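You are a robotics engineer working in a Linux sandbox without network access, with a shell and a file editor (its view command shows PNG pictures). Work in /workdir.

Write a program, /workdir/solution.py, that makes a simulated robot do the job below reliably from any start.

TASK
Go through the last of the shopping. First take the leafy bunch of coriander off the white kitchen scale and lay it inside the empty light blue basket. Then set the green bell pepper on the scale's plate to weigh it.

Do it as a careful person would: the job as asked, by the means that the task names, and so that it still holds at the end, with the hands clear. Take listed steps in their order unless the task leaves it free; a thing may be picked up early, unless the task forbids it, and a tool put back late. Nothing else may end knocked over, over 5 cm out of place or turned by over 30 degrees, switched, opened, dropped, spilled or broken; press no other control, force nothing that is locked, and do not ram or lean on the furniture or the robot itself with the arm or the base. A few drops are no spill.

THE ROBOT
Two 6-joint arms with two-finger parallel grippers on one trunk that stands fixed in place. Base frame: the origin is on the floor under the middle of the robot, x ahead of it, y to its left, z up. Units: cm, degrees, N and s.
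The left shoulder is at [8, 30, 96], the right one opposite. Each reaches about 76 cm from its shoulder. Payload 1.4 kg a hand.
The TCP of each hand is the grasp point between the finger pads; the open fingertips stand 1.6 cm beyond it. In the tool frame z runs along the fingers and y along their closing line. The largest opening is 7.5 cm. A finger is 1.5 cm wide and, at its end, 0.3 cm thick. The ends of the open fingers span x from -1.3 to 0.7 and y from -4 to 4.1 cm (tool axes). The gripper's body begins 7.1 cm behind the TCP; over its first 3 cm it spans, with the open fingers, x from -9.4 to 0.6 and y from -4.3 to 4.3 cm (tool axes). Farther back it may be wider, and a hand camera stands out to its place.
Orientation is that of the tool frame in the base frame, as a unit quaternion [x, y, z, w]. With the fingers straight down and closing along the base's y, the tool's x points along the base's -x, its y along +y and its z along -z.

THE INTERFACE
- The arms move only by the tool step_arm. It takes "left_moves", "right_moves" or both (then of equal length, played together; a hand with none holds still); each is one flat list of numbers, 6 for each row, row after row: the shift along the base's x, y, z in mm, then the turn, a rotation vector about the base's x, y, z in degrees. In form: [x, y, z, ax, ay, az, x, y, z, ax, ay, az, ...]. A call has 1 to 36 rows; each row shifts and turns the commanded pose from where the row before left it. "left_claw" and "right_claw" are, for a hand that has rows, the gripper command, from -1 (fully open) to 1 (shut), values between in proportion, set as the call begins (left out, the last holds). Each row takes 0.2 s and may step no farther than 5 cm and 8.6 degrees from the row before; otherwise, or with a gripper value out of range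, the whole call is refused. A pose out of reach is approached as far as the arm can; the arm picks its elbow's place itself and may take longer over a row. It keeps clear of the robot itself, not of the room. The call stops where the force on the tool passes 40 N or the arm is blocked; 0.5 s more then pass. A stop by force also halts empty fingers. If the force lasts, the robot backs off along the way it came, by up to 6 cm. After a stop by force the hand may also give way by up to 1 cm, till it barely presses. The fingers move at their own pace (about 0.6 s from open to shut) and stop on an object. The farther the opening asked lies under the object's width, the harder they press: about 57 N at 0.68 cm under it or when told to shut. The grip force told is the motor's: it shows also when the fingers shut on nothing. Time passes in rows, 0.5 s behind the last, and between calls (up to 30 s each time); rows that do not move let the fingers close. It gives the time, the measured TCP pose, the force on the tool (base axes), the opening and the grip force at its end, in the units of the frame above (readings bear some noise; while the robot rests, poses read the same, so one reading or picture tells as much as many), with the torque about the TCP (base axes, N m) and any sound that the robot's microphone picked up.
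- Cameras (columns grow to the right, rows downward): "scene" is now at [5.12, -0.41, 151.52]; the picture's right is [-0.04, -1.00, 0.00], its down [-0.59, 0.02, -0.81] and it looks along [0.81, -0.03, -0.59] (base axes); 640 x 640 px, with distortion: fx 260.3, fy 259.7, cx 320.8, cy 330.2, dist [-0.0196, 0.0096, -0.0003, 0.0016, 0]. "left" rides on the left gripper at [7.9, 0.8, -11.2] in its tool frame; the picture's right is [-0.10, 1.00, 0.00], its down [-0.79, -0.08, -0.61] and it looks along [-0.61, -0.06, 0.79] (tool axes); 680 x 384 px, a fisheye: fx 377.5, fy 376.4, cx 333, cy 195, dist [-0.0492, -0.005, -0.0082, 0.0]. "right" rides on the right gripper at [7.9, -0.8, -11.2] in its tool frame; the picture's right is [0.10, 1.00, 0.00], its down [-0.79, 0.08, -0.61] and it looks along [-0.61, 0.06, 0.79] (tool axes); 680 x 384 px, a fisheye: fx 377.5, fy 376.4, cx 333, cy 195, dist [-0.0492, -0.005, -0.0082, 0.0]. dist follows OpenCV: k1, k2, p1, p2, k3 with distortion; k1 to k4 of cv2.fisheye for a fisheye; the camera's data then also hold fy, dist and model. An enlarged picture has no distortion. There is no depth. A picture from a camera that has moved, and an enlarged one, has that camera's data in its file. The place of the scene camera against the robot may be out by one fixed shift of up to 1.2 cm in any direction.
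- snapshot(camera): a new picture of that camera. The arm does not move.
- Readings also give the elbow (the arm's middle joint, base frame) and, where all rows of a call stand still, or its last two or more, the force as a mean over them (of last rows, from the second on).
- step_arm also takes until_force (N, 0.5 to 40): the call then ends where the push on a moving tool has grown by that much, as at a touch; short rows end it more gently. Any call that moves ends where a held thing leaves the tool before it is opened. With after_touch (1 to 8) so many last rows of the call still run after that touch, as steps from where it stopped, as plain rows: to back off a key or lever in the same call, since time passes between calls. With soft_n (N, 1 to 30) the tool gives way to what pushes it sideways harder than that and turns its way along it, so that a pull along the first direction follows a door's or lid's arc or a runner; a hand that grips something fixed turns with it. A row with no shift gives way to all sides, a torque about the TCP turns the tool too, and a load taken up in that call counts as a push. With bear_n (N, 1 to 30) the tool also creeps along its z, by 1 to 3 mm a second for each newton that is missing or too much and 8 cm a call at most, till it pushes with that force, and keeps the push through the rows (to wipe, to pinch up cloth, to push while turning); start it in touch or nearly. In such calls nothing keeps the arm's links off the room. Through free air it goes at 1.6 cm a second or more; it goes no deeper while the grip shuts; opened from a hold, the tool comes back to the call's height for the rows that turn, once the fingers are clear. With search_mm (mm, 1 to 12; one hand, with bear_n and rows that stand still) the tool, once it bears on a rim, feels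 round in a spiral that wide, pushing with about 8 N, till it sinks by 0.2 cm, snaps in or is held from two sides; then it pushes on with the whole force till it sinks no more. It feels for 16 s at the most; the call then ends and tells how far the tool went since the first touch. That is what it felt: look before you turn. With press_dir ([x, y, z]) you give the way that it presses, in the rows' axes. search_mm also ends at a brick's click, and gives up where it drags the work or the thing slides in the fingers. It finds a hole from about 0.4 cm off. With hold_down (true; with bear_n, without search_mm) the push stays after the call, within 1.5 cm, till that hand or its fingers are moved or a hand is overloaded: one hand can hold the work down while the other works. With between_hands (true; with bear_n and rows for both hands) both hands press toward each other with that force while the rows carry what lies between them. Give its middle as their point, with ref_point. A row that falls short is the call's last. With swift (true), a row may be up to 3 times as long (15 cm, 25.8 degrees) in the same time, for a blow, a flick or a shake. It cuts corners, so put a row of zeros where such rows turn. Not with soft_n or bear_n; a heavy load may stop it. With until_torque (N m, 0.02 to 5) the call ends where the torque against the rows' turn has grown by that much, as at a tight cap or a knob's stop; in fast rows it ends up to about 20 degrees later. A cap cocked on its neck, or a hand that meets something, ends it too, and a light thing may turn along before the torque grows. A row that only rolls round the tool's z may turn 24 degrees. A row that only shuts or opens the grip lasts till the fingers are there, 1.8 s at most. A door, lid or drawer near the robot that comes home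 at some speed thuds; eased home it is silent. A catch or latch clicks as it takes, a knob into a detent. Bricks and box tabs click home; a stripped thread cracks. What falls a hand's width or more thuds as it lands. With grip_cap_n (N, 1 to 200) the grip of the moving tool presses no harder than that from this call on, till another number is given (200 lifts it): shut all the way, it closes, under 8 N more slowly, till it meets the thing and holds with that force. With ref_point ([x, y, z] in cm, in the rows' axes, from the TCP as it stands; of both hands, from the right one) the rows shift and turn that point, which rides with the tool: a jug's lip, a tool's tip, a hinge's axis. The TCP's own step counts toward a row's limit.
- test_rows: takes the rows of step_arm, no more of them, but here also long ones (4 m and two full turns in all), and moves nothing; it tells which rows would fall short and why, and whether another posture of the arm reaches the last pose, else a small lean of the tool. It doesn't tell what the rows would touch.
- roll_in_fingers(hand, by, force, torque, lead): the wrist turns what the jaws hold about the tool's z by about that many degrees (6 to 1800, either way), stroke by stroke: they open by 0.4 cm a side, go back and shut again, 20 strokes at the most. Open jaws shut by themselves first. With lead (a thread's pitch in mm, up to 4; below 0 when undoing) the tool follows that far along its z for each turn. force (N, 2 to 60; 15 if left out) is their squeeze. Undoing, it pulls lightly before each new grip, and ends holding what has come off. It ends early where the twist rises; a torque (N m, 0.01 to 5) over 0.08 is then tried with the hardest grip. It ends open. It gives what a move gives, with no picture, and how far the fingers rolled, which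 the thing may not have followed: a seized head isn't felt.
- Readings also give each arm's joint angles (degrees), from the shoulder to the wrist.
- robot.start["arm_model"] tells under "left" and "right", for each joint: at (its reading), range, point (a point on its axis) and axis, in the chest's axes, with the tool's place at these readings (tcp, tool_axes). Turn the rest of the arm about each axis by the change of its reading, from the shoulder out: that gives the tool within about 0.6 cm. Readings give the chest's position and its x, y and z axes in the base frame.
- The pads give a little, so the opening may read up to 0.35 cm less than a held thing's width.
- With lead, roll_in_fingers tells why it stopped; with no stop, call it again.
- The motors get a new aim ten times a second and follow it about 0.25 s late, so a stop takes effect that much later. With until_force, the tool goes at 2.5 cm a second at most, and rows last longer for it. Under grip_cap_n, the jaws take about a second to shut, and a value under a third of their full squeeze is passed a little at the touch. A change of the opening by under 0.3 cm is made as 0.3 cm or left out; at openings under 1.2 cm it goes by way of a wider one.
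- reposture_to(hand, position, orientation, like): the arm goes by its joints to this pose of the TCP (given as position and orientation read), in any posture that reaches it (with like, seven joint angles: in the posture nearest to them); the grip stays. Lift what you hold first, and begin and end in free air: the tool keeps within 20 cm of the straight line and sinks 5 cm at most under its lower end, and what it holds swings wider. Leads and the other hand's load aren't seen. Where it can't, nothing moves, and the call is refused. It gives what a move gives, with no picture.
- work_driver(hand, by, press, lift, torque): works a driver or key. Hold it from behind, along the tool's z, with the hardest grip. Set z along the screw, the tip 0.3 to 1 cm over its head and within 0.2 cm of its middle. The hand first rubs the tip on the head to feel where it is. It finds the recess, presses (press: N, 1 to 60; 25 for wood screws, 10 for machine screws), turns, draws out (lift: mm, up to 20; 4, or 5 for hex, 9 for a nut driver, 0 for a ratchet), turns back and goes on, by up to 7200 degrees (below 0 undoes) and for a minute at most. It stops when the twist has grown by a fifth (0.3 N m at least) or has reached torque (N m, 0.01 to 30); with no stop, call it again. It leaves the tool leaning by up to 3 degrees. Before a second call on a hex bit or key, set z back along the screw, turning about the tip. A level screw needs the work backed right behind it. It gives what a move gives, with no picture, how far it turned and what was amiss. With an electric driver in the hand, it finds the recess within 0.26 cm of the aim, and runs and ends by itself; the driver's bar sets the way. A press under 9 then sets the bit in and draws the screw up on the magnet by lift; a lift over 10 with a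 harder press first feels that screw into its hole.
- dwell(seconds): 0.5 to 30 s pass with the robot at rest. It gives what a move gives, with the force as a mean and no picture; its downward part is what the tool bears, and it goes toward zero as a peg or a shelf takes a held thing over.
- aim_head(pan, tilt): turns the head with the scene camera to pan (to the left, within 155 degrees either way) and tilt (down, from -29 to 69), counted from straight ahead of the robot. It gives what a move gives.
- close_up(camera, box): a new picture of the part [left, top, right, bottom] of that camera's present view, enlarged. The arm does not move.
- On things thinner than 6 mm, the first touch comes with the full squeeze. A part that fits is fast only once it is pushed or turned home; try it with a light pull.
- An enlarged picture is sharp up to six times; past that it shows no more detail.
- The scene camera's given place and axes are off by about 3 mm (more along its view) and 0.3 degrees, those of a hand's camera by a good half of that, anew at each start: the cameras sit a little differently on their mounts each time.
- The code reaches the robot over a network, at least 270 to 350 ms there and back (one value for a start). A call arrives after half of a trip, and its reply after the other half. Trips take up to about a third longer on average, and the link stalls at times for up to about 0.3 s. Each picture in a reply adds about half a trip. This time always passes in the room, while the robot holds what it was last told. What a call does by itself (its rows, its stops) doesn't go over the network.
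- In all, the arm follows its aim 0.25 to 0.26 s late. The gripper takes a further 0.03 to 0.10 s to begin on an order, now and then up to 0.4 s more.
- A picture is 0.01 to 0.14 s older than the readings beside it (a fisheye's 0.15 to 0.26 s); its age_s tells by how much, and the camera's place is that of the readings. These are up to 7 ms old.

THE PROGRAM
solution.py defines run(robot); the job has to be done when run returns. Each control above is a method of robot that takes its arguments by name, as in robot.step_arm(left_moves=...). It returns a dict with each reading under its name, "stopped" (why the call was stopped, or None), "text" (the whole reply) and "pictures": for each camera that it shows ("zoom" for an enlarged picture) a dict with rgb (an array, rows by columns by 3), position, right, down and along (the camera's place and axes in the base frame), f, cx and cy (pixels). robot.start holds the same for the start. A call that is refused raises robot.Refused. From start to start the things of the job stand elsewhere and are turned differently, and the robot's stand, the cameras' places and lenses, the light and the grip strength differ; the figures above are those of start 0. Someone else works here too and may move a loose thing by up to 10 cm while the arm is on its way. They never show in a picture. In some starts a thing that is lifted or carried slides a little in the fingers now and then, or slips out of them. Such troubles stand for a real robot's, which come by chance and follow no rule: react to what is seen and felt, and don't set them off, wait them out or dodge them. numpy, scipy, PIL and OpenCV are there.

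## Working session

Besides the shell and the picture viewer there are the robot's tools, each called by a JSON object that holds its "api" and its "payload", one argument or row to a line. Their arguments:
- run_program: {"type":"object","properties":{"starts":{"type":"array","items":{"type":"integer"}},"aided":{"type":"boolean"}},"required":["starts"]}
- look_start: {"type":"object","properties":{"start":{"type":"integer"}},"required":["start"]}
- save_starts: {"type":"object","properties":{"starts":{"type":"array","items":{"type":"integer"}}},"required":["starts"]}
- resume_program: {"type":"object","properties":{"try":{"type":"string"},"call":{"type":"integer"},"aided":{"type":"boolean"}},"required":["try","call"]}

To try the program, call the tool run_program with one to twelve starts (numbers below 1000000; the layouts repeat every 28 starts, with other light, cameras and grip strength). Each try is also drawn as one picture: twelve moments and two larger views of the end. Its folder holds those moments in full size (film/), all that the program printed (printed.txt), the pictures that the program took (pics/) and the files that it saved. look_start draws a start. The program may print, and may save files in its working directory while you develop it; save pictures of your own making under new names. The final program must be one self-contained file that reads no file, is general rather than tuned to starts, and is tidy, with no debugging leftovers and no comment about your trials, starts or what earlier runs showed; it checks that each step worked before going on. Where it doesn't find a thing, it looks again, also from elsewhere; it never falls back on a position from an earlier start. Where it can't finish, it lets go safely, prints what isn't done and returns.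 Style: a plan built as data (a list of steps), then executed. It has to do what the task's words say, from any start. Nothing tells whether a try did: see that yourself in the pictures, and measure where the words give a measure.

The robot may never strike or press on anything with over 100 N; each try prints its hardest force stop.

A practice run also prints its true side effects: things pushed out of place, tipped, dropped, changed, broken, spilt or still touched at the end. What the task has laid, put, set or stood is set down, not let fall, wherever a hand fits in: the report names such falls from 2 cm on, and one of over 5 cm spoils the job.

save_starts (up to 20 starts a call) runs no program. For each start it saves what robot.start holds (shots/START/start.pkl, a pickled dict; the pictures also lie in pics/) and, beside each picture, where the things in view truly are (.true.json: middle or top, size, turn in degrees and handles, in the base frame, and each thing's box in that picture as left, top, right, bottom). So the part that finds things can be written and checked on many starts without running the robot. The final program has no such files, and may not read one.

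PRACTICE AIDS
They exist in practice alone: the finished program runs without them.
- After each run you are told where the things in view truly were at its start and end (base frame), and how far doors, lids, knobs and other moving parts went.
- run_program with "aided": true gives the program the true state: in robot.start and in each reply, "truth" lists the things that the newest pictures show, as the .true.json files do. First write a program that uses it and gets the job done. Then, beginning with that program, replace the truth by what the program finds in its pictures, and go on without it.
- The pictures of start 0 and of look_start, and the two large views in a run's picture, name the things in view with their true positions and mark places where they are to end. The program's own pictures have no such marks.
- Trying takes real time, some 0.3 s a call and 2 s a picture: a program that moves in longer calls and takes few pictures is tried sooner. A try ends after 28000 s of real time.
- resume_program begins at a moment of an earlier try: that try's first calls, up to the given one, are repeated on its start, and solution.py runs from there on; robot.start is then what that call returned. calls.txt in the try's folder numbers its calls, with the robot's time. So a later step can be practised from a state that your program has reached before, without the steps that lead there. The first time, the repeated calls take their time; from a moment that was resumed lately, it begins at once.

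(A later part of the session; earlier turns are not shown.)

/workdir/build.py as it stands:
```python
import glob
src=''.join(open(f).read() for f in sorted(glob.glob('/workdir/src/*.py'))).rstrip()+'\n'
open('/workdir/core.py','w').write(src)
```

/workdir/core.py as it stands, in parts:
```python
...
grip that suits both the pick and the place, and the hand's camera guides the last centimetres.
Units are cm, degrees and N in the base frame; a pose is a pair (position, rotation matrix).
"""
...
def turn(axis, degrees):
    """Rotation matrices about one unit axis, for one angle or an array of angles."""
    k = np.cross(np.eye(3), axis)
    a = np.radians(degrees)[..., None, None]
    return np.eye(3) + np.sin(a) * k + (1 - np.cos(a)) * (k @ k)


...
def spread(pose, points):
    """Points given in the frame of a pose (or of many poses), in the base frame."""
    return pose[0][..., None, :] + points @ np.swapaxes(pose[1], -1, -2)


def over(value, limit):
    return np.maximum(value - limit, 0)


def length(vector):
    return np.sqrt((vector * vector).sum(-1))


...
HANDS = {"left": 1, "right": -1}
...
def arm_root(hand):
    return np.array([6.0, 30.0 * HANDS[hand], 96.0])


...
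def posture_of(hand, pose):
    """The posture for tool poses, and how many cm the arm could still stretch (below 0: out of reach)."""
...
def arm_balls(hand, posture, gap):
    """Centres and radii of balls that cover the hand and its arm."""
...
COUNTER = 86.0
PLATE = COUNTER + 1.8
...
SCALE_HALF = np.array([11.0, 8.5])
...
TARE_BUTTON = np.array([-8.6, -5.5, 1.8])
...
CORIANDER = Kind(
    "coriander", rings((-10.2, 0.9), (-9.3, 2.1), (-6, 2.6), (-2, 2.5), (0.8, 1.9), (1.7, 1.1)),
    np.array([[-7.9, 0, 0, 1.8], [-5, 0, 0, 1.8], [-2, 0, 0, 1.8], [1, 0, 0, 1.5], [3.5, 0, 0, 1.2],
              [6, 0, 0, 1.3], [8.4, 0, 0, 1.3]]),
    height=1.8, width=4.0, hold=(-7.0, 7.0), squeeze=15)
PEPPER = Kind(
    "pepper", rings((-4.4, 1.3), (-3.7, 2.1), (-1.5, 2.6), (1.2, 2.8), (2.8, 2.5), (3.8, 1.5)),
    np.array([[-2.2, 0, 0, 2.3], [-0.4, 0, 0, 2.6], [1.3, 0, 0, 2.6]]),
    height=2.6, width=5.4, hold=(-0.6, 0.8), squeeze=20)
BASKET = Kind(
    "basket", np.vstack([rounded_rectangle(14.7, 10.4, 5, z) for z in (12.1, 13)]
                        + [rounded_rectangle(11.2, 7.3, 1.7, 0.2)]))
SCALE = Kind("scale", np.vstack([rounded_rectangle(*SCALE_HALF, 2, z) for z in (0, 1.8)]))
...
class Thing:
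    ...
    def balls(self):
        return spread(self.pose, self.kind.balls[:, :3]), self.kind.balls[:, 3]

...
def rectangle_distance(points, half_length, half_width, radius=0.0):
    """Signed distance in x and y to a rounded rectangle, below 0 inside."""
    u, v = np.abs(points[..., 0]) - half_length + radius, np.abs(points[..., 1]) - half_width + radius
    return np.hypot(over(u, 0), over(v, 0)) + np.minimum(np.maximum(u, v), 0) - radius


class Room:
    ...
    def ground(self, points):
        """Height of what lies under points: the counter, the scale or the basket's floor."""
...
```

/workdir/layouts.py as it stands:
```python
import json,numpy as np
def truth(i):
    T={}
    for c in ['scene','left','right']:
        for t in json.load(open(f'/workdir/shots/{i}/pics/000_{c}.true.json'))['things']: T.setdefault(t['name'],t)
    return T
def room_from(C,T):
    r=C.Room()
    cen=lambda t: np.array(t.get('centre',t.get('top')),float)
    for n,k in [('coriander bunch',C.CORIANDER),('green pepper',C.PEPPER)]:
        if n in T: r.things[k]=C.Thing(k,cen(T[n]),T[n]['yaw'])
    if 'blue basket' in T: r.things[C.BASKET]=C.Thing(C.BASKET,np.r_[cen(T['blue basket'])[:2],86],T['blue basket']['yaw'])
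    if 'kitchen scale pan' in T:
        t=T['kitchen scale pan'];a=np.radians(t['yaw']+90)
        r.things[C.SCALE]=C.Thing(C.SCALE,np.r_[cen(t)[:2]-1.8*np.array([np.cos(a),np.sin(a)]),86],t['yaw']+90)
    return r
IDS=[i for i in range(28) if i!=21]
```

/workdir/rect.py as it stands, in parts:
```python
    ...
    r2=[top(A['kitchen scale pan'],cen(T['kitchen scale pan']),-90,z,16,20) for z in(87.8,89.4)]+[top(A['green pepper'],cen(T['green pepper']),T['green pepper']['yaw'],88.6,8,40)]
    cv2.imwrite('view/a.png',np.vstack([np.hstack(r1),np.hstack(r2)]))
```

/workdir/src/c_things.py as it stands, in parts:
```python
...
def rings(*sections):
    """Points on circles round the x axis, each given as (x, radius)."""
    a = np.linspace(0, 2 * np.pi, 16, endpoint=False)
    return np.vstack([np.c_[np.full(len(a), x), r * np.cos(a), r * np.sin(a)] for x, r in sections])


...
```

```bash
cd /workdir; cat > src/e_see.py <<'E'
# ---------------------------------------------------------------- seeing

def disc(radius):
    size = 2 * max(int(round(radius)), 1) + 1
    return cv2.getStructuringElement(cv2.MORPH_ELLIPSE, (size, size))


class View:
    """One picture with its camera, and the balls (centres, radii) that may hide things in it."""

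    def __init__(self, picture, blockers, margin):
        self.origin = np.array(picture["position"], float)
        self.axes = np.array([picture[name] for name in ("right", "down", "along")], float)
        self.f = picture["f"]
        self.matrix = np.array([[self.f, 0, picture["cx"]], [0, picture.get("fy", self.f), picture["cy"]], [0, 0, 1]])
        self.dist = np.array(picture.get("dist", np.zeros(5)), float)
        self.fisheye = picture.get("model") == "fisheye"
        self.blockers, self.margin = blockers, margin
        rgb = cv2.GaussianBlur(np.asarray(picture["rgb"], np.float32), (0, 0), 0.8) + 3
        self.size = np.array(rgb.shape[1::-1])
        shares = rgb / rgb.mean(-1, keepdims=True)
        greyish = (np.ptp(shares, axis=-1) < 0.3) & (rgb.min(-1) > 40)
        if greyish.mean() > 0.1:
            rgb /= np.median(shares[greyish], 0)
        red, green, blue = np.moveaxis(rgb, -1, 0)
        self.light = np.log(rgb.mean(-1))
        self.green = (green > 1.17 * red) & (green > 1.35 * blue) & (green > 18)
        self.blue = (blue > 1.27 * red) & (blue > 1.1 * green) & (blue > 45)
        self.tan = (red > 1.35 * blue) & (red > 0.95 * green) & (red > 40)

    def pixels(self, points):
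        local = ((points - self.origin) @ self.axes.T).reshape(-1, 1, 3)
        local[..., 2] = np.maximum(local[..., 2], 0.25 * length(local))
        project = cv2.fisheye.projectPoints if self.fisheye else cv2.projectPoints
        return project(local, np.zeros(3), np.zeros(3), self.matrix, self.dist)[0].reshape(points.shape[:-1] + (2,))

    def rays(self, pixels):
        undistort = cv2.fisheye.undistortPoints if self.fisheye else cv2.undistortPoints
        flat = undistort(np.asarray(pixels, float).reshape(-1, 1, 2), self.matrix, self.dist)[:, 0]
        rays = np.c_[flat, np.ones(len(flat))] @ self.axes
        return rays / length(rays)[:, None]

    def on_level(self, pixels, z):
        rays = self.rays(pixels)
        return self.origin + rays * ((z - self.origin[2]) / np.minimum(rays[:, 2:], -0.05))

    def pixels_per_cm(self, point):
        return self.f / length(point - self.origin)

    def sample(self, image, points):
        pixels = self.pixels(points).astype(np.float32).reshape(-1, points.shape[-2], 2)
        return cv2.remap(image.astype(np.float32), pixels, None, cv2.INTER_LINEAR).reshape(points.shape[:-1])

    def miss(self, rays, balls):
        """By how much each ray misses the nearest of some balls."""
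        centres = balls[0] - self.origin
        aside = (centres ** 2).sum(-1) - over(rays @ centres.T, 0) ** 2
        return (np.sqrt(over(aside, 0)) - balls[1]).min(-1)

    def shows(self, points):
        """Whether the lines of sight to points lie inside the picture and clear of the blockers."""
        pixels, rays = self.pixels(points), points - self.origin
        inside = ((pixels > 3) & (pixels < self.size - 4)).all(-1)
        return inside & (self.miss(rays / length(rays)[..., None], self.blockers) > self.margin)


def blobs(mask, gap, least):
    """Pixel lists of the mask's patches with at least so many pixels, largest first; small gaps are bridged."""
    mask = cv2.morphologyEx(mask.astype(np.uint8), cv2.MORPH_OPEN, np.ones((2, 2), np.uint8), anchor=(0, 0))
    _, labels = cv2.connectedComponents(cv2.morphologyEx(mask, cv2.MORPH_CLOSE, disc(gap)))
    labels *= mask
    sizes = np.bincount(labels.ravel())
    return [np.argwhere(labels == k)[:, ::-1] for k in np.argsort(-sizes) if k and sizes[k] >= least]


def fit(view, pixels, guess, yaws, leeway):
    """Fit a thing's outline to a patch of pixels; returns the thing and the misfit in cm.

    The patch's and the outline's reach are compared in many directions. Where the patch ends at
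    a blocker or the picture's edge, the outline may reach farther. Leeway is how far x, y and z may
    be expected to lie from the guess.
    """
    rays = view.rays(cv2.convexHull(pixels.astype(np.int32))[:, 0])
    ahead = rays.mean(0) / length(rays.mean(0))
    across = np.cross(ahead, view.axes[0])
    across /= length(across)
    a = np.linspace(0, 2 * np.pi, 36, endpoint=False)
    directions = np.outer(np.cos(a), across) + np.outer(np.sin(a), np.cross(ahead, across))
    distance = length(guess.centre - view.origin)

    def reach(vectors):
        return distance * (vectors / np.maximum(vectors @ ahead, 0.2 * length(vectors))[:, None]) @ directions.T

    seen = reach(rays)
    whole = view.shows(view.origin + distance * rays)[seen.argmax(0)]

    def errors(values):
        outline = spread((values[:3], turn(Z, values[3])), guess.kind.outline)
        error = reach(outline - view.origin).max(0) + values[4] - seen.max(0)
        error = np.where(whole, error, np.minimum(error, 0))
        return np.r_[error / 0.5, (values[:3] - guess.centre) / leeway, values[4] / 0.15]

    best = min((least_squares(errors, np.r_[guess.centre, yaw, 0], x_scale=[1, 1, 1, 10, 0.3], loss="soft_l1",
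                              max_nfev=40) for yaw in yaws), key=lambda result: result.cost)
    misfit = 0.5 * np.sqrt((best.fun[:len(a)] ** 2).sum() / max(whole.sum(), 1))
    return Thing(guess.kind, best.x[:3], best.x[3]), misfit if whole.sum() >= 10 else np.inf


def blue_patches(view):
    """Patches of blue on the counter near the robot, each with the point that it lies at."""
    scale = view.f / 85
    for pixels in blobs(view.blue, 0.5 * scale, 30 * scale ** 2):
        point = view.on_level(pixels.mean(0), COUNTER + 6)[0]
        if 25 < point[0] < 100 and abs(point[1]) < 90:
            yield pixels, point


def find_basket(view):
    fits = [fit(view, pixels, Thing(BASKET, np.r_[point[:2], COUNTER], 0), (0, 45, 90, 135), (50, 50, 0.01))
            for pixels, point in blue_patches(view) if len(pixels) > 120 * view.pixels_per_cm(point) ** 2]
    basket, misfit = min(fits, key=lambda pair: pair[1], default=(None, np.inf))
    return basket if misfit < 0.55 else None


def contrast(image, weight, sigma):
    """Each pixel's brightness against its surroundings, with strong differences capped."""
    mean = cv2.GaussianBlur(image * weight, (0, 0), sigma) / (cv2.GaussianBlur(weight, (0, 0), sigma) + 1e-3)
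    return np.tanh((image - mean) / 0.08) * weight


def find_scale(view, middle, reach):
    """Match a drawing of the scale's top (plate, display, button) against the counter seen from above."""
    step, half = 1 / 3, 42

    def grid(n, m):
        return np.dstack(np.meshgrid(np.arange(-n, n + 1), np.arange(-m, m + 1), [0], indexing="ij")) * step

    points = grid(*(np.array(reach) / step).astype(int) + half) + [middle[0], middle[1], PLATE]
    coloured = cv2.dilate((view.green | view.blue | view.tan).astype(np.uint8), disc(0.4 * view.pixels_per_cm(middle)))
    weight = (view.shows(points) & (view.sample(coloured, points) < 0.2)).astype(np.float32)
    top = contrast(view.sample(view.light, points), weight, 0.8 / step)
    best = (0, None)
    for yaw in range(0, 360, 4):
        p = grid(half, half) @ turn(Z, yaw)
        outside = rectangle_distance(p, *SCALE_HALF, 2)
        drawing = (0.25 * (outside < 0) - 0.4 * (rectangle_distance(p + [8.6, 0, 0], 1.2, 3) < 0)
                   - 1.2 * (length((p - TARE_BUTTON)[..., :2]) < 0.9)).astype(np.float32)
        drawing = contrast(cv2.GaussianBlur(drawing, (0, 0), 0.6), np.ones_like(drawing), 0.8 / step)
        area = (outside < 1.5).astype(np.float32)
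        drawing *= area
        energy = cv2.matchTemplate(top ** 2, area, cv2.TM_CCORR) + 0.01 * area.sum()
        shown = cv2.matchTemplate(weight, drawing ** 2, cv2.TM_CCORR)
        score = cv2.matchTemplate(top, drawing, cv2.TM_CCORR) / np.sqrt(energy * np.maximum(shown, 0.5 * (drawing ** 2).sum()))
        row, column = np.unravel_index(score.argmax(), score.shape)
        if score.max() > best[0]:
            best = score.max(), Thing(SCALE, np.r_[points[row + half, column + half, :2], COUNTER], yaw)
    view.score = best[0]
    return best[1] if best[0] > 0.5 else None


def green_spots(view):
    """Points within the arms' reach where something small and green lies."""
    scale, spots = view.f / 85, []
    for pixels in blobs(view.green, 0.4 * scale, 4 * scale ** 2):
        point = view.on_level(pixels.mean(0), COUNTER + 3)[0]
        area = len(pixels) / view.pixels_per_cm(point) ** 2
        if area < 150 and point[0] > 25 and min(length(point - arm_root(hand)) for hand in HANDS) < 84:
            spots.append(point)
    return spots


def root_share(view, bunch):
    """How much tan shows where a bunch's roots should be."""
    zone = np.array([[x, y, 0] for x in np.arange(2.5, 9, 0.2) for y in np.arange(-1.2, 1.3, 0.2)])
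    return view.sample(view.tan, spread(bunch.pose, zone)).mean()


def find_greens(view, room, point):
    """The pepper (smooth) and the coriander (rough, with roots) in an enlarged picture, each with its misfit."""
    scale = view.pixels_per_cm(point)
    green = view.green.astype(np.float32)
    inner = cv2.erode(green, disc(0.15 * scale))
    detail = np.abs(cv2.GaussianBlur(view.light, (0, 0), 0.05 * scale) - cv2.GaussianBlur(view.light, (0, 0), 0.2 * scale))
    rough = cv2.GaussianBlur(np.minimum(detail, 0.1) * inner, (0, 0), 0.7 * scale) / (cv2.GaussianBlur(inner, (0, 0), 0.7 * scale) + 1e-4)
    view.rough = rough
    smooth = cv2.morphologyEx((view.green & (rough < 0.045)).astype(np.uint8), cv2.MORPH_CLOSE, disc(0.6 * scale))
    smooth = cv2.dilate(cv2.morphologyEx(smooth, cv2.MORPH_OPEN, disc(1.2 * scale)), disc(0.8 * scale)) > 0
    for kind, mask in ((PEPPER, view.green & smooth), (CORIANDER, view.green & ~smooth)):
        for pixels in blobs(mask, 0.4 * scale, 12 * scale ** 2):
            level = room.ground(view.on_level(pixels.mean(0), COUNTER + 3)[0])
            guess = Thing(kind, view.on_level(pixels.mean(0), level + kind.height)[0], 0)
            thing, misfit = fit(view, pixels, guess, range(0, 360, 60), (50, 50, 0.01))
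            if kind is CORIANDER:
                flipped = replace(thing, centre=thing.point([-8.5, 0, 0]), yaw=thing.yaw + 180)
                thing = max(thing, flipped, key=lambda bunch: root_share(view, bunch))
                thing, misfit = fit(view, pixels, thing, [thing.yaw], (50, 50, 0.01))
                misfit += 3 * over(0.15, root_share(view, thing))
            rise = room.ground(thing.centre) - level
            sight = thing.centre - view.origin
            yield replace(thing, centre=thing.centre + sight * rise / sight[2]), misfit


E
cat > tsee.py <<'E'
import core as C, time, sys, pickle, glob, json
from core import *
from layouts import *
from PIL import Image
np.set_printoptions(precision=1,suppress=True,linewidth=200)
def pic(f):
    d=json.load(open(f[:-4]+'.json'));d['rgb']=np.array(Image.open(f).convert('RGB'));return d
def err(a,b,mod=360):
    if a is None: return 'NONE'
    return str(np.r_[(a.centre-b.centre)[:2],(a.yaw-b.yaw+mod/2)%mod-mod/2])
NONE=(np.array([[0,0,-100.]]),np.array([1.]))
if __name__=='__main__':
  for i in IDS:
    s=pickle.load(open(f'shots/{i}/start.pkl','rb'));room=room_from(C,truth(i));t0=time.time()
    bl=[arm_balls(h,posture_of(h,(np.array(s[h+'_position']),Rotation.from_quat(s[h+'_orientation']).as_matrix()))[0],7.5) for h in HANDS]
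    v=View(s['pictures']['scene'],(np.vstack([b[0] for b in bl]),np.concatenate([b[1] for b in bl])),2)
    b=find_basket(v);t1=time.time();sc=find_scale(v,np.array([55,5,88.]),(20,45))
    print(i,'basket',err(b,room.things[BASKET],180),'scale',err(sc,room.things[SCALE]),'%.2f'%v.score,'spots',len(green_spots(v)),'%.1f %.1f'%(t1-t0,time.time()-t1))
  for d in sorted(glob.glob('runs/005_*')):
    i=int(d.split('start')[1]);room=room_from(C,truth(i))
    v=View(pic(d+'/pics/009_scene.png'),NONE,2)
    b=find_basket(v);sc=find_scale(v,np.array([55,5,88.]),(20,45))
    print(i,'basket',err(b,room.things[BASKET],180),'scale',err(sc,room.things[SCALE]),'%.2f'%v.score,'spots',*[p[:2] for p in green_spots(v)])
    for f,k in [('010',CORIANDER),('011',PEPPER)]:
        v=View(pic(d+f'/pics/{f}_zoom.png'),NONE,2)
        for t,m in find_greens(v,room,room.things[k].centre):
            px=v.pixels(spread(t.pose,np.array([[-2,0,0],[-1,0,0],[0,0,0.]]))).astype(int).clip(0,639)
            print('     ',f,t.kind.name,err(t,room.things[t.kind]),'%.2f'%m,'rough %.3f'%v.rough[px[:,1],px[:,0]].mean(),'roots %.2f'%root_share(v,t))
E
python3 build.py; python3 tsee.py
```

```text
0 basket [-0.4 -0.1 -0.9] scale [-0.7  0.1  0. ] 0.72 spots 2 0.3 1.1
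1 basket [ 1.5 -1.7  0.1] scale [ 0.7 -1.2  0. ] 0.72 spots 2 0.2 0.9
2 basket [ 0.9  0.7 -0.1] scale [0.  0.6 0. ] 0.65 spots 1 0.3 1.0
3 basket NONE scale [ 1.7 -0.1  0. ] 0.63 spots 2 0.2 0.8
4 basket [ 10.4  90.4 -64.2] scale [0.7 0.6 0. ] 0.67 spots 2 0.2 0.9
5 basket [ 1.8 -0.2 -0.9] scale [0.9 0.  0. ] 0.64 spots 2 0.2 0.7
6 basket [ 0.8 -0.5  1.9] scale [ 0.3 -0.2  0. ] 0.74 spots 1 0.2 0.7
7 basket [0.3 0.5 0.7] scale [-0.1  0.7  0. ] 0.74 spots 4 0.2 0.8
8 basket [ 1.2 -0.7  0.2] scale [ 0.7 -0.3  0. ] 0.72 spots 2 0.3 0.9
9 basket [1.7 0.4 2. ] scale [1.  0.5 0. ] 0.64 spots 3 0.3 0.9
10 basket [ 2.1 -0.   2.1] scale [1.7 0.5 0. ] 0.72 spots 2 0.3 1.0
11 basket [ 1.8 -0.8 -0.6] scale [ 1.  -0.3  0. ] 0.65 spots 5 0.3 0.9
12 basket [ 1.7  0.4 -0.5] scale [1.3 0.7 0. ] 0.65 spots 1 0.3 1.0
13 basket [1.6 0.2 0.1] scale [0.7 0.5 0. ] 0.65 spots 2 0.2 0.7
14 basket NONE scale [-0.3 -0.1  0. ] 0.71 spots 4 0.2 1.0
15 basket [ 12.8  91.4 -57.2] scale [ 0.7 -0.3  0. ] 0.71 spots 2 0.4 0.8
16 basket [ 1.1 -0.8  0.2] scale [ 0.3 -0.1  0. ] 0.71 spots 3 0.3 1.0
17 basket [1.3 0.3 0. ] scale [0.3 0.2 0. ] 0.76 spots 2 0.3 0.9
18 basket [ 0.7 -0.2 -0.7] scale [ 0.  -0.3  0. ] 0.75 spots 3 0.3 1.1
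19 basket [ 1.9 -1.1  1.1] scale [ 1.  -0.2  0. ] 0.57 spots 1 0.3 0.9
20 basket [0.3 0.1 0.3] scale [ 0.  -0.1  0. ] 0.70 spots 1 0.3 1.0
22 basket [ 0.6 -0.7  0.3] scale [-0.3 -0.6  0. ] 0.69 spots 1 0.3 0.9
23 basket [1.5 0.1 1. ] scale [1.  0.2 0. ] 0.69 spots 3 0.3 1.1
24 basket [0.8 0.4 1.5] scale [0.3 0.3 0. ] 0.78 spots 1 0.3 0.8
25 basket [ 0.9 -0.4  1.2] scale [ 0.3 -0.2  0. ] 0.72 spots 2 0.2 0.8
26 basket [ 0.1  0.  -2. ] scale [-0.   0.3  0. ] 0.77 spots 3 0.3 0.9
27 basket [ 0.4 -0.3 -1.8] scale [0.  0.1 0. ] 0.72 spots 2 0.2 1.0
0 basket [-0.2 -0.3 -0.9] scale [-0.7  0.1  0. ] 0.69 spots [55.3  2.6] [61.6 29.4]
      010 coriander [-0.4 -0.5  1.3] 0.13 rough 0.074 roots 0.63
      011 pepper [-0.1  0.3 13.2] 0.29 rough 0.022 roots 0.00
1 basket [ 1.5 -1.7 -0.9] scale [ 0.7 -1.2  0. ] 0.70 spots [61.9  5.1] [77.3 17.3]
      010 pepper [ 1.  -0.8 18.7] 0.15 rough 0.034 roots 0.00
      010 coriander [ 1.1 -1.6  1.5] 0.12 rough 0.073 roots 0.67
      011 pepper [ 0.9 -0.8 19.6] 0.13 rough 0.030 roots 0.00
      011 coriander [  1.    6.5 168. ] 0.49 rough 0.070 roots 0.00
2 basket [ 0.9  0.7 -0.4] scale [0.  0.9 0. ] 0.67 spots [61.1 26.1] [62.4 46.8]
      010 coriander [0.5 0.4 3.1] 0.18 rough 0.072 roots 0.55
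      011 pepper [-0.1  1.4 23.5] 0.16 rough 0.023 roots 0.00
26 basket [ 0.2  0.  -0.7] scale [-0.   0.3  0. ] 0.75 spots [49.3 10.1] [53.4 25.3] [ 83.7 -52.6]
      010 coriander [ 0.2 -0.2  2.8] 0.16 rough 0.075 roots 0.60
      011 pepper [ -0.1   0.  -10.5] 0.10 rough 0.019 roots 0.00
27 basket [ 0.4 -0.2 -1. ] scale [0.  0.1 0. ] 0.71 spots [50.8 14.7] [65.6 22.3]
      010 pepper [  0.2  -0.3 -12.7] 0.10 rough 0.013 roots 0.00
      010 coriander [ 0.3 -0.5  2.8] 0.16 rough 0.076 roots 0.66
      011 pepper [  0.2  -0.5 -11.5] 0.13 rough 0.010 roots 0.00
      011 coriander [  1.   8. 176.] 0.51 rough 0.074 roots 0.00
3 basket [ 2.4 -1.   0.8] scale [ 1.7 -0.1  0. ] 0.62 spots [52.6 -6.3] [45.5 13.1]
      010 coriander [ 2.  -0.4  1.6] 0.12 rough 0.073 roots 0.71
      011 pepper [ 1.8  0.2 -5. ] 0.13 rough 0.008 roots 0.00
4 basket [ 1.3 -0.3 -0.9] scale [0.3 0.3 0. ] 0.71 spots [56.5 -2.7] [58.2 17.5] [ 84.7 -57.6]
      010 coriander [ 0.7 -0.2  1.5] 0.12 rough 0.075 roots 0.67
      011 pepper [0.9 0.8 6.4] 0.35 rough 0.023 roots 0.00
5 basket [ 1.7 -0.3  0.2] scale [0.9 0.  0. ] 0.66 spots [58.2  4.6] [79.1 17.3]
      010 coriander [ 1.4 -0.6  1.6] 0.13 rough 0.073 roots 0.68
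      011 pepper [  3.1   0.5 134.1] 0.44 rough 0.026 roots 0.00
6 basket [ 0.9 -0.3  0.3] scale [ 0.3 -0.2  0. ] 0.75 spots [56.4 13.4] [52.8 36.2] [ 84.8 -53.8]
      010 coriander [ 0.8 -0.8  2.7] 0.16 rough 0.073 roots 0.59
      011 pepper [ 0.5 -0.5 19.8] 0.25 rough 0.016 roots 0.00
7 basket [0.1 0.5 0.8] scale [-0.1  0.7  0. ] 0.71 spots [44.7 10.5] [60.5 20.2] [ 78.8 -52.2] [ 81.9 -47.7]
      010 pepper [  -0.3    1.  -172.4] 0.25 rough 0.012 roots 0.00
      010 coriander [0.2 0.3 2.7] 0.16 rough 0.078 roots 0.65
      011 pepper [  -0.4    1.  -173.6] 0.23 rough 0.010 roots 0.00
```

```bash
cd /workdir; python3 - <<'E'
s=open('src/e_see.py').read()
s=s.replace("mask = cv2.morphologyEx(mask.astype(np.uint8), cv2.MORPH_OPEN, np.ones((2, 2), np.uint8), anchor=(0, 0))","mask = cv2.medianBlur(mask.astype(np.uint8), 3)")
s=s.replace('''x_scale=[1, 1, 1, 10, 0.3], loss="soft_l1",
                              max_nfev=40) for yaw in yaws), key=lambda result: result.cost)''','''x_scale=[1, 1, 1, 10, 0.3], loss="soft_l1",
                              bounds=([-np.inf] * 4 + [-0.5], [np.inf] * 4 + [0.5]), max_nfev=40) for yaw in yaws),
               key=lambda result: result.cost)''')
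open('src/e_see.py','w').write(s)
E
python3 build.py; cat > tpep.py <<'E'
from tsee import *
ims=[]
for d in sorted(glob.glob('runs/005_*')):
    i=int(d.split('start')[1]);room=room_from(C,truth(i));p=pic(d+'/pics/011_zoom.png');v=View(p,NONE,2);T=room.things[PEPPER]
    t,m=min([r for r in find_greens(v,room,T.centre) if r[0].kind is PEPPER],key=lambda r:r[1])
    im=p['rgb'][...,::-1].copy()
    cv2.polylines(im,[cv2.convexHull(v.pixels(spread(t.pose,PEPPER.outline)).astype(np.int32))],True,(0,0,255))
    for th,col in((t,(0,0,255)),(replace(T,centre=t.centre),(255,0,0))):
        a=v.pixels(spread(th.pose,np.array([[-4.5,0,0],[5.5,0,0.]]))).astype(int);cv2.arrowedLine(im,tuple(a[0]),tuple(a[1]),col,1,tipLength=.05)
    cv2.putText(im,str(i),(140,160),0,.7,(0,0,0),2)
    ims.append(im[130:510,130:510])
cv2.imwrite('view/a.png',np.vstack([np.hstack(ims[:5]),np.hstack(ims[5:])]))
E
python3 tpep.py
```

```text
(no output)
```

View /workdir/view/a.png

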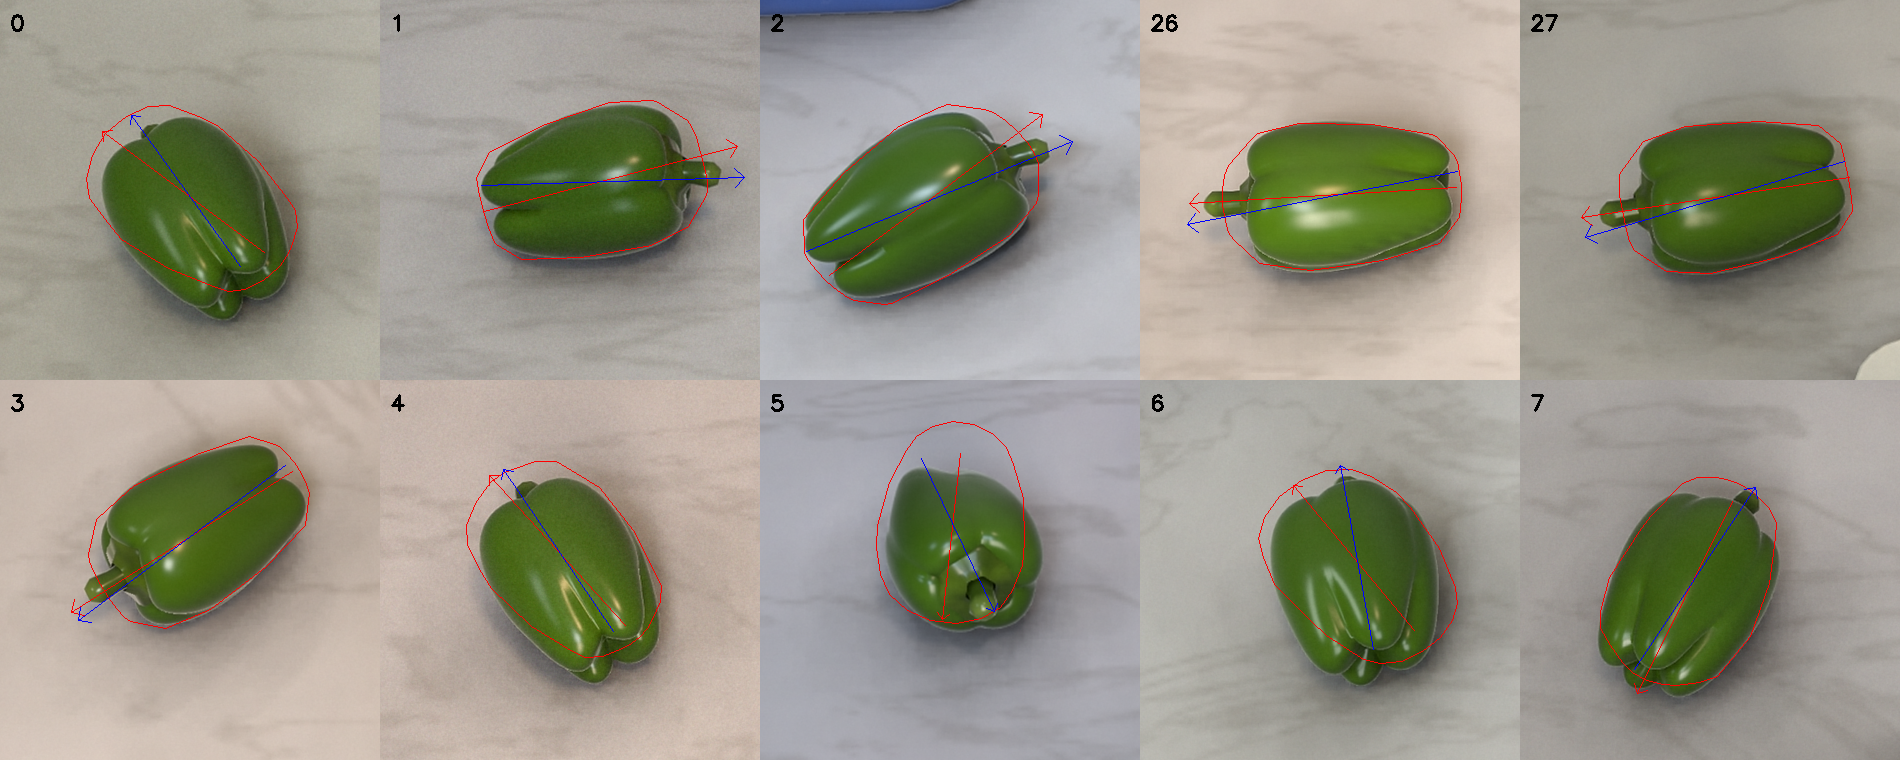

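```bash
cd /workdir; cat > fitpep.py <<'E'
from tsee import *
data=[]
for d in sorted(glob.glob('runs/005_*')):
    i=int(d.split('start')[1]);room=room_from(C,truth(i));p=pic(d+'/pics/011_zoom.png');v=View(p,NONE,2);T=room.things[PEPPER]
    sc=v.pixels_per_cm(T.centre);c=v.pixels(T.centre[None])[0]
    px=min(blobs(v.green,.2*sc,10*sc*sc),key=lambda b:length(b.mean(0)-c))
    rays=v.rays(cv2.convexHull(px.astype(np.int32))[:,0]);ah=rays.mean(0);ah/=length(ah);ac=np.cross(ah,v.axes[0]);ac/=length(ac)
    a=np.linspace(0,2*np.pi,48,endpoint=False);D=np.outer(np.cos(a),ac)+np.outer(np.sin(a),np.cross(ah,ac));dist=length(T.centre-v.origin)
    data.append((v,T,ah,D,dist,(dist*(rays/(rays@ah)[:,None])@D.T).max(0)))
    g=np.log(cv2.GaussianBlur(p['rgb'][...,1].astype(np.float32),(0,0),.8)+10)
    out=[]
    for f,k in(('011',PEPPER),('010',CORIANDER)):
      p=pic(d+f'/pics/{f}_zoom.png');v=View(p,NONE,2);th=room.things[k];sc=v.pixels_per_cm(th.centre);c=v.pixels(th.centre[None])[0]
      px=min(blobs(v.green,.3*sc,10*sc*sc),key=lambda b:length(b.mean(0)-c));m=np.zeros((640,640),np.uint8);m[px[:,1],px[:,0]]=1;m=cv2.erode(m,disc(.3*sc))>0
      g=np.log(p['rgb'][...,1].astype(np.float32)+10)
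      for s1,s2 in((.05,.2),(.1,.2),(.12,.35)):
        det=np.abs(cv2.GaussianBlur(g,(0,0),s1*sc)-cv2.GaussianBlur(g,(0,0),s2*sc));out.append(np.median(det[m]))
    print(i,np.round(1000*np.array(out)))
def model(m):
    return rings(*m[:14].reshape(7,2))@turn(Y,m[14]).T
m0=np.array([-4.2,1.3,-3.6,2.0,-1.5,2.6,1.2,2.8,2.6,2.5,3.4,1.7,5.2,.4,-8])
def res(x):
    O=model(x[:15]);r=[]
    for k,(v,T,ah,D,dist,seen) in enumerate(data):
        P=spread((T.centre+[x[15+2*k],x[16+2*k],0],turn(Z,T.yaw)),O)-v.origin
        r.append((dist*(P/(P@ah)[:,None])@D.T).max(0)-seen)
    return np.r_[np.concatenate(r),.1*(x[:14]-m0[:14]),.05*x[15:]]
s=least_squares(res,np.r_[m0,np.zeros(20)]);print(np.round(s.x[:14].reshape(7,2),2).tolist(),s.x[14],s.x[15:],np.sqrt((s.fun**2).mean()))
E
python3 fitpep.py
```

```text
0 [ 9.  5. 10. 90. 52. 89.]
1 [11.  7. 19. 88. 54. 92.]
2 [ 7.  5. 15. 88. 52. 89.]
26 [ 7.  5. 14. 94. 55. 91.]
27 [ 7.  5. 10. 93. 54. 90.]
3 [ 5.  3.  8. 86. 50. 86.]
4 [ 8.  4. 10. 97. 56. 92.]
5 [ 8.  6. 16. 85. 51. 88.]
6 [ 7.  4. 10. 87. 52. 89.]
7 [ 8.  5. 10. 98. 56. 91.]
[[-4.17, 1.27], [-3.85, 1.75], [-0.92, 2.62], [1.01, 2.71], [2.21, 2.45], [3.15, 1.83], [4.6, 0.04]] -10.473763667663754 [-1.  -0.1  0.8 -0.9 -0.2  1.4 -0.2  0.1  0.1 -0.4  1.7  0.2 -0.   0.3  1.4  0.  -0.1 -0.6 -0.6  0.9] 0.08111137819797612
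```

```bash
cd /workdir; ls; wc -l src/*.py; cat src/a_head.py src/b_arm.py
```

```text
__pycache__
build.py
chk_lift.py
core.py
feas.py
feas2.py
feas3.py
fitpep.py
grid.py
kin0.py
layouts.py
lib0.py
mont.py
pics
rect.py
runs
shots
solution.py
src
start0
summ.py
tpep.py
tsee.py
view
   44 src/a_head.py
   98 src/b_arm.py
  114 src/c_things.py
   92 src/d_plan.py
  203 src/e_see.py
  551 total
"""Lay the coriander from the kitchen scale in the light blue basket, then set the pepper on the scale.

The head camera finds the things by colour and known shape, a search over arm postures picks a
grip that suits both the pick and the place, and the hand's camera guides the last centimetres.
Units are cm, degrees and N in the base frame; a pose is a pair (position, rotation matrix).
"""
from dataclasses import dataclass, replace

import cv2
import numpy as np
from scipy.optimize import least_squares
from scipy.spatial.transform import Rotation

X, Y, Z = np.eye(3)


class Setback(Exception):
    """An attempt went wrong in a way that a fresh look and another attempt may mend."""


def turn(axis, degrees):
    """Rotation matrices about one unit axis, for one angle or an array of angles."""
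    k = np.cross(np.eye(3), axis)
    a = np.radians(degrees)[..., None, None]
    return np.eye(3) + np.sin(a) * k + (1 - np.cos(a)) * (k @ k)


def apply(rotation, vector):
    return (rotation @ np.asarray(vector, float)[..., None])[..., 0]


def spread(pose, points):
    """Points given in the frame of a pose (or of many poses), in the base frame."""
    return pose[0][..., None, :] + points @ np.swapaxes(pose[1], -1, -2)


def over(value, limit):
    return np.maximum(value - limit, 0)


def length(vector):
    return np.sqrt((vector * vector).sum(-1))


# ---------------------------------------------------------------- the robot's arms

HANDS = {"left": 1, "right": -1}
UPPER_ARM, FOREARM, FOREARM_KINK, WRIST = 26.4, 25.22, 13.76, 7.4
WRIST_TO_TCP = np.array([4.4, 0, 16.63])
OPEN = 7.5
DOWN = turn(Y, 180)
# A posture is (swing, shoulder, elbow, wrist pitch, wrist yaw, roll).
LOWEST = np.array([-100, -40, 22, -80, -70, -113])
HIGHEST = np.array([100, 95, 155, 85, 70, 113])

# Balls (x, y, z, radius) that cover a finger, from its inner face out, and the rest of the hand.
FINGER = np.array([
    [0.25, 0.2, 1.35, 0.25], [-0.85, 0.2, 1.35, 0.25], [0.2, 0.45, 0, 0.5], [-1.9, 0.45, 0, 0.5],
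    [-0.1, 0.8, -2, 0.85], [-3.4, 0.8, -2, 0.8], [-0.5, 1.2, -4, 1.2], [-3, 1.2, -4, 1.2],
    [-5.6, 1.1, -4.2, 1.1], [-0.6, 2.2, -6.3, 1.3], [-3.2, 2.2, -6.3, 1.3], [-5.8, 2.2, -6.4, 1.3],
    [-8.3, 2.3, -6.5, 1.3]])
PALM = np.array([[x, y, -8.2, 1.3] for x in (-8.3, -4.4, -0.5) for y in (-3.2, 0, 3.2)])
HOUSING = np.array([
    [-4.4, 0, -11.5, 3.1], [-4.4, 0, -14.5, 3.1], [-4.4, 0, -17.5, 3.5], [-8, 1, -10.8, 1.7],
    [-8, -1, -10.8, 1.7], [0, 0, -12.5, 0.7], [1.8, 0, -12.4, 0.7], [3.6, 0, -12.4, 0.8], [5.4, 0, -12.3, 0.8],
    [8.6, 0.8, -12.2, 1.6], [8.6, -0.8, -12.2, 1.6]])
TIPS = slice(0, 8)
IN_SIGHT = slice(0, 2 * len(FINGER) + len(PALM))


def arm_root(hand):
    return np.array([6.0, 30.0 * HANDS[hand], 96.0])


def arm_frame(hand, posture):
    """The tool's pose and the joints (shoulder, elbow, wrist, wrist motor) for postures."""
    swing, shoulder, elbow, pitch, yaw, roll = np.moveaxis(np.asarray(posture, float), -1, 0)
    plane = turn(Z, swing)
    wrist = plane @ turn(Y, shoulder + elbow + pitch - 180)
    joints = [arm_root(hand) + 2 * plane[..., 0]]
    joints.append(joints[-1] + UPPER_ARM * (plane @ turn(Y, shoulder))[..., 2])
    joints.append(joints[-1] + FOREARM * (plane @ turn(Y, shoulder + elbow - FOREARM_KINK))[..., 2])
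    centre = joints[-1] - WRIST * wrist[..., 2]
    rotation = wrist @ turn(X, yaw) @ DOWN @ turn(Z, roll)
    return (centre + rotation @ WRIST_TO_TCP, rotation), joints + [centre + 4.5 * wrist[..., 0]]


def pose_of(hand, posture):
    return arm_frame(hand, posture)[0]


def posture_of(hand, pose):
    """The posture for tool poses, and how many cm the arm could still stretch (below 0: out of reach)."""
    position, rotation = pose
    centre = position - rotation @ WRIST_TO_TCP - arm_root(hand)
    swing = np.degrees(np.arctan2(centre[..., 1], centre[..., 0]))
    tool = turn(Z, -swing) @ rotation
    tilt = np.arctan2(tool[..., 0, 2], -tool[..., 2, 2])
    yaw = np.arcsin(np.clip(tool[..., 1, 2], -1, 1))
    unrolled = np.stack([-np.cos(tilt), 0 * tilt, -np.sin(tilt)], -1)
    roll = np.arctan2(-(unrolled * tool[..., 1]).sum(-1), (unrolled * tool[..., 0]).sum(-1))
    out = length(centre[..., :2]) - 2 - WRIST * np.sin(tilt)
    up = centre[..., 2] + WRIST * np.cos(tilt)
    span = np.hypot(out, up)
    bend = np.arccos(np.clip((span ** 2 - UPPER_ARM ** 2 - FOREARM ** 2) / (2 * UPPER_ARM * FOREARM), -1, 1))
    shoulder = np.arctan2(out, up) - np.arctan2(FOREARM * np.sin(bend), UPPER_ARM + FOREARM * np.cos(bend))
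    elbow = bend + np.radians(FOREARM_KINK)
    angles = np.degrees(np.stack([shoulder, elbow, np.pi - tilt - shoulder - elbow, yaw, roll], -1))
    return np.concatenate([swing[..., None], angles], -1), UPPER_ARM + FOREARM - span


def beyond_limits(posture, spare=0.0):
    return over(posture, HIGHEST - spare) + over(-posture, -LOWEST - spare)


def nearest_posture(hand, pose):
    """The posture that reaches the pose's position with the tool leaning outward no more than it must."""
    position, rotation = pose
    outward = (position - arm_root(hand)) * [1, 1, 0]
    leans = np.arange(0, 70, 0.5)
    postures, slack = posture_of(hand, (position, turn(np.cross(outward, Z) / length(outward), leans) @ rotation))
    cost = beyond_limits(postures).sum(-1) + 10 * over(0, slack) + 0.01 * leans
    return np.clip(postures[np.argmin(cost)], LOWEST, HIGHEST)


def hand_balls(gap):
    """Balls that cover a hand, in the tool frame, the fingertips first."""
    finger = FINGER + [0, gap / 2, 0, 0]
    fingers = np.stack([finger, finger * [1, -1, 1, 1]], 1).reshape(-1, 4)
    return np.vstack([fingers, PALM, HOUSING])


def arm_balls(hand, posture, gap):
    """Centres and radii of balls that cover the hand and its arm."""
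    pose, (shoulder, elbow, wrist, motor) = arm_frame(hand, posture)
    balls = hand_balls(gap)
    links = ([motor] + [wrist + (elbow - wrist) * k / 5 for k in range(6)]
             + [elbow + (shoulder - elbow) * k / 4 for k in range(1, 5)])
    radii = np.r_[balls[:, 3], 3.8, 5, np.full(len(links) - 2, 4.5)]
    return np.concatenate([spread(pose, balls[:, :3]), np.stack(links, -2)], -2), radii
```

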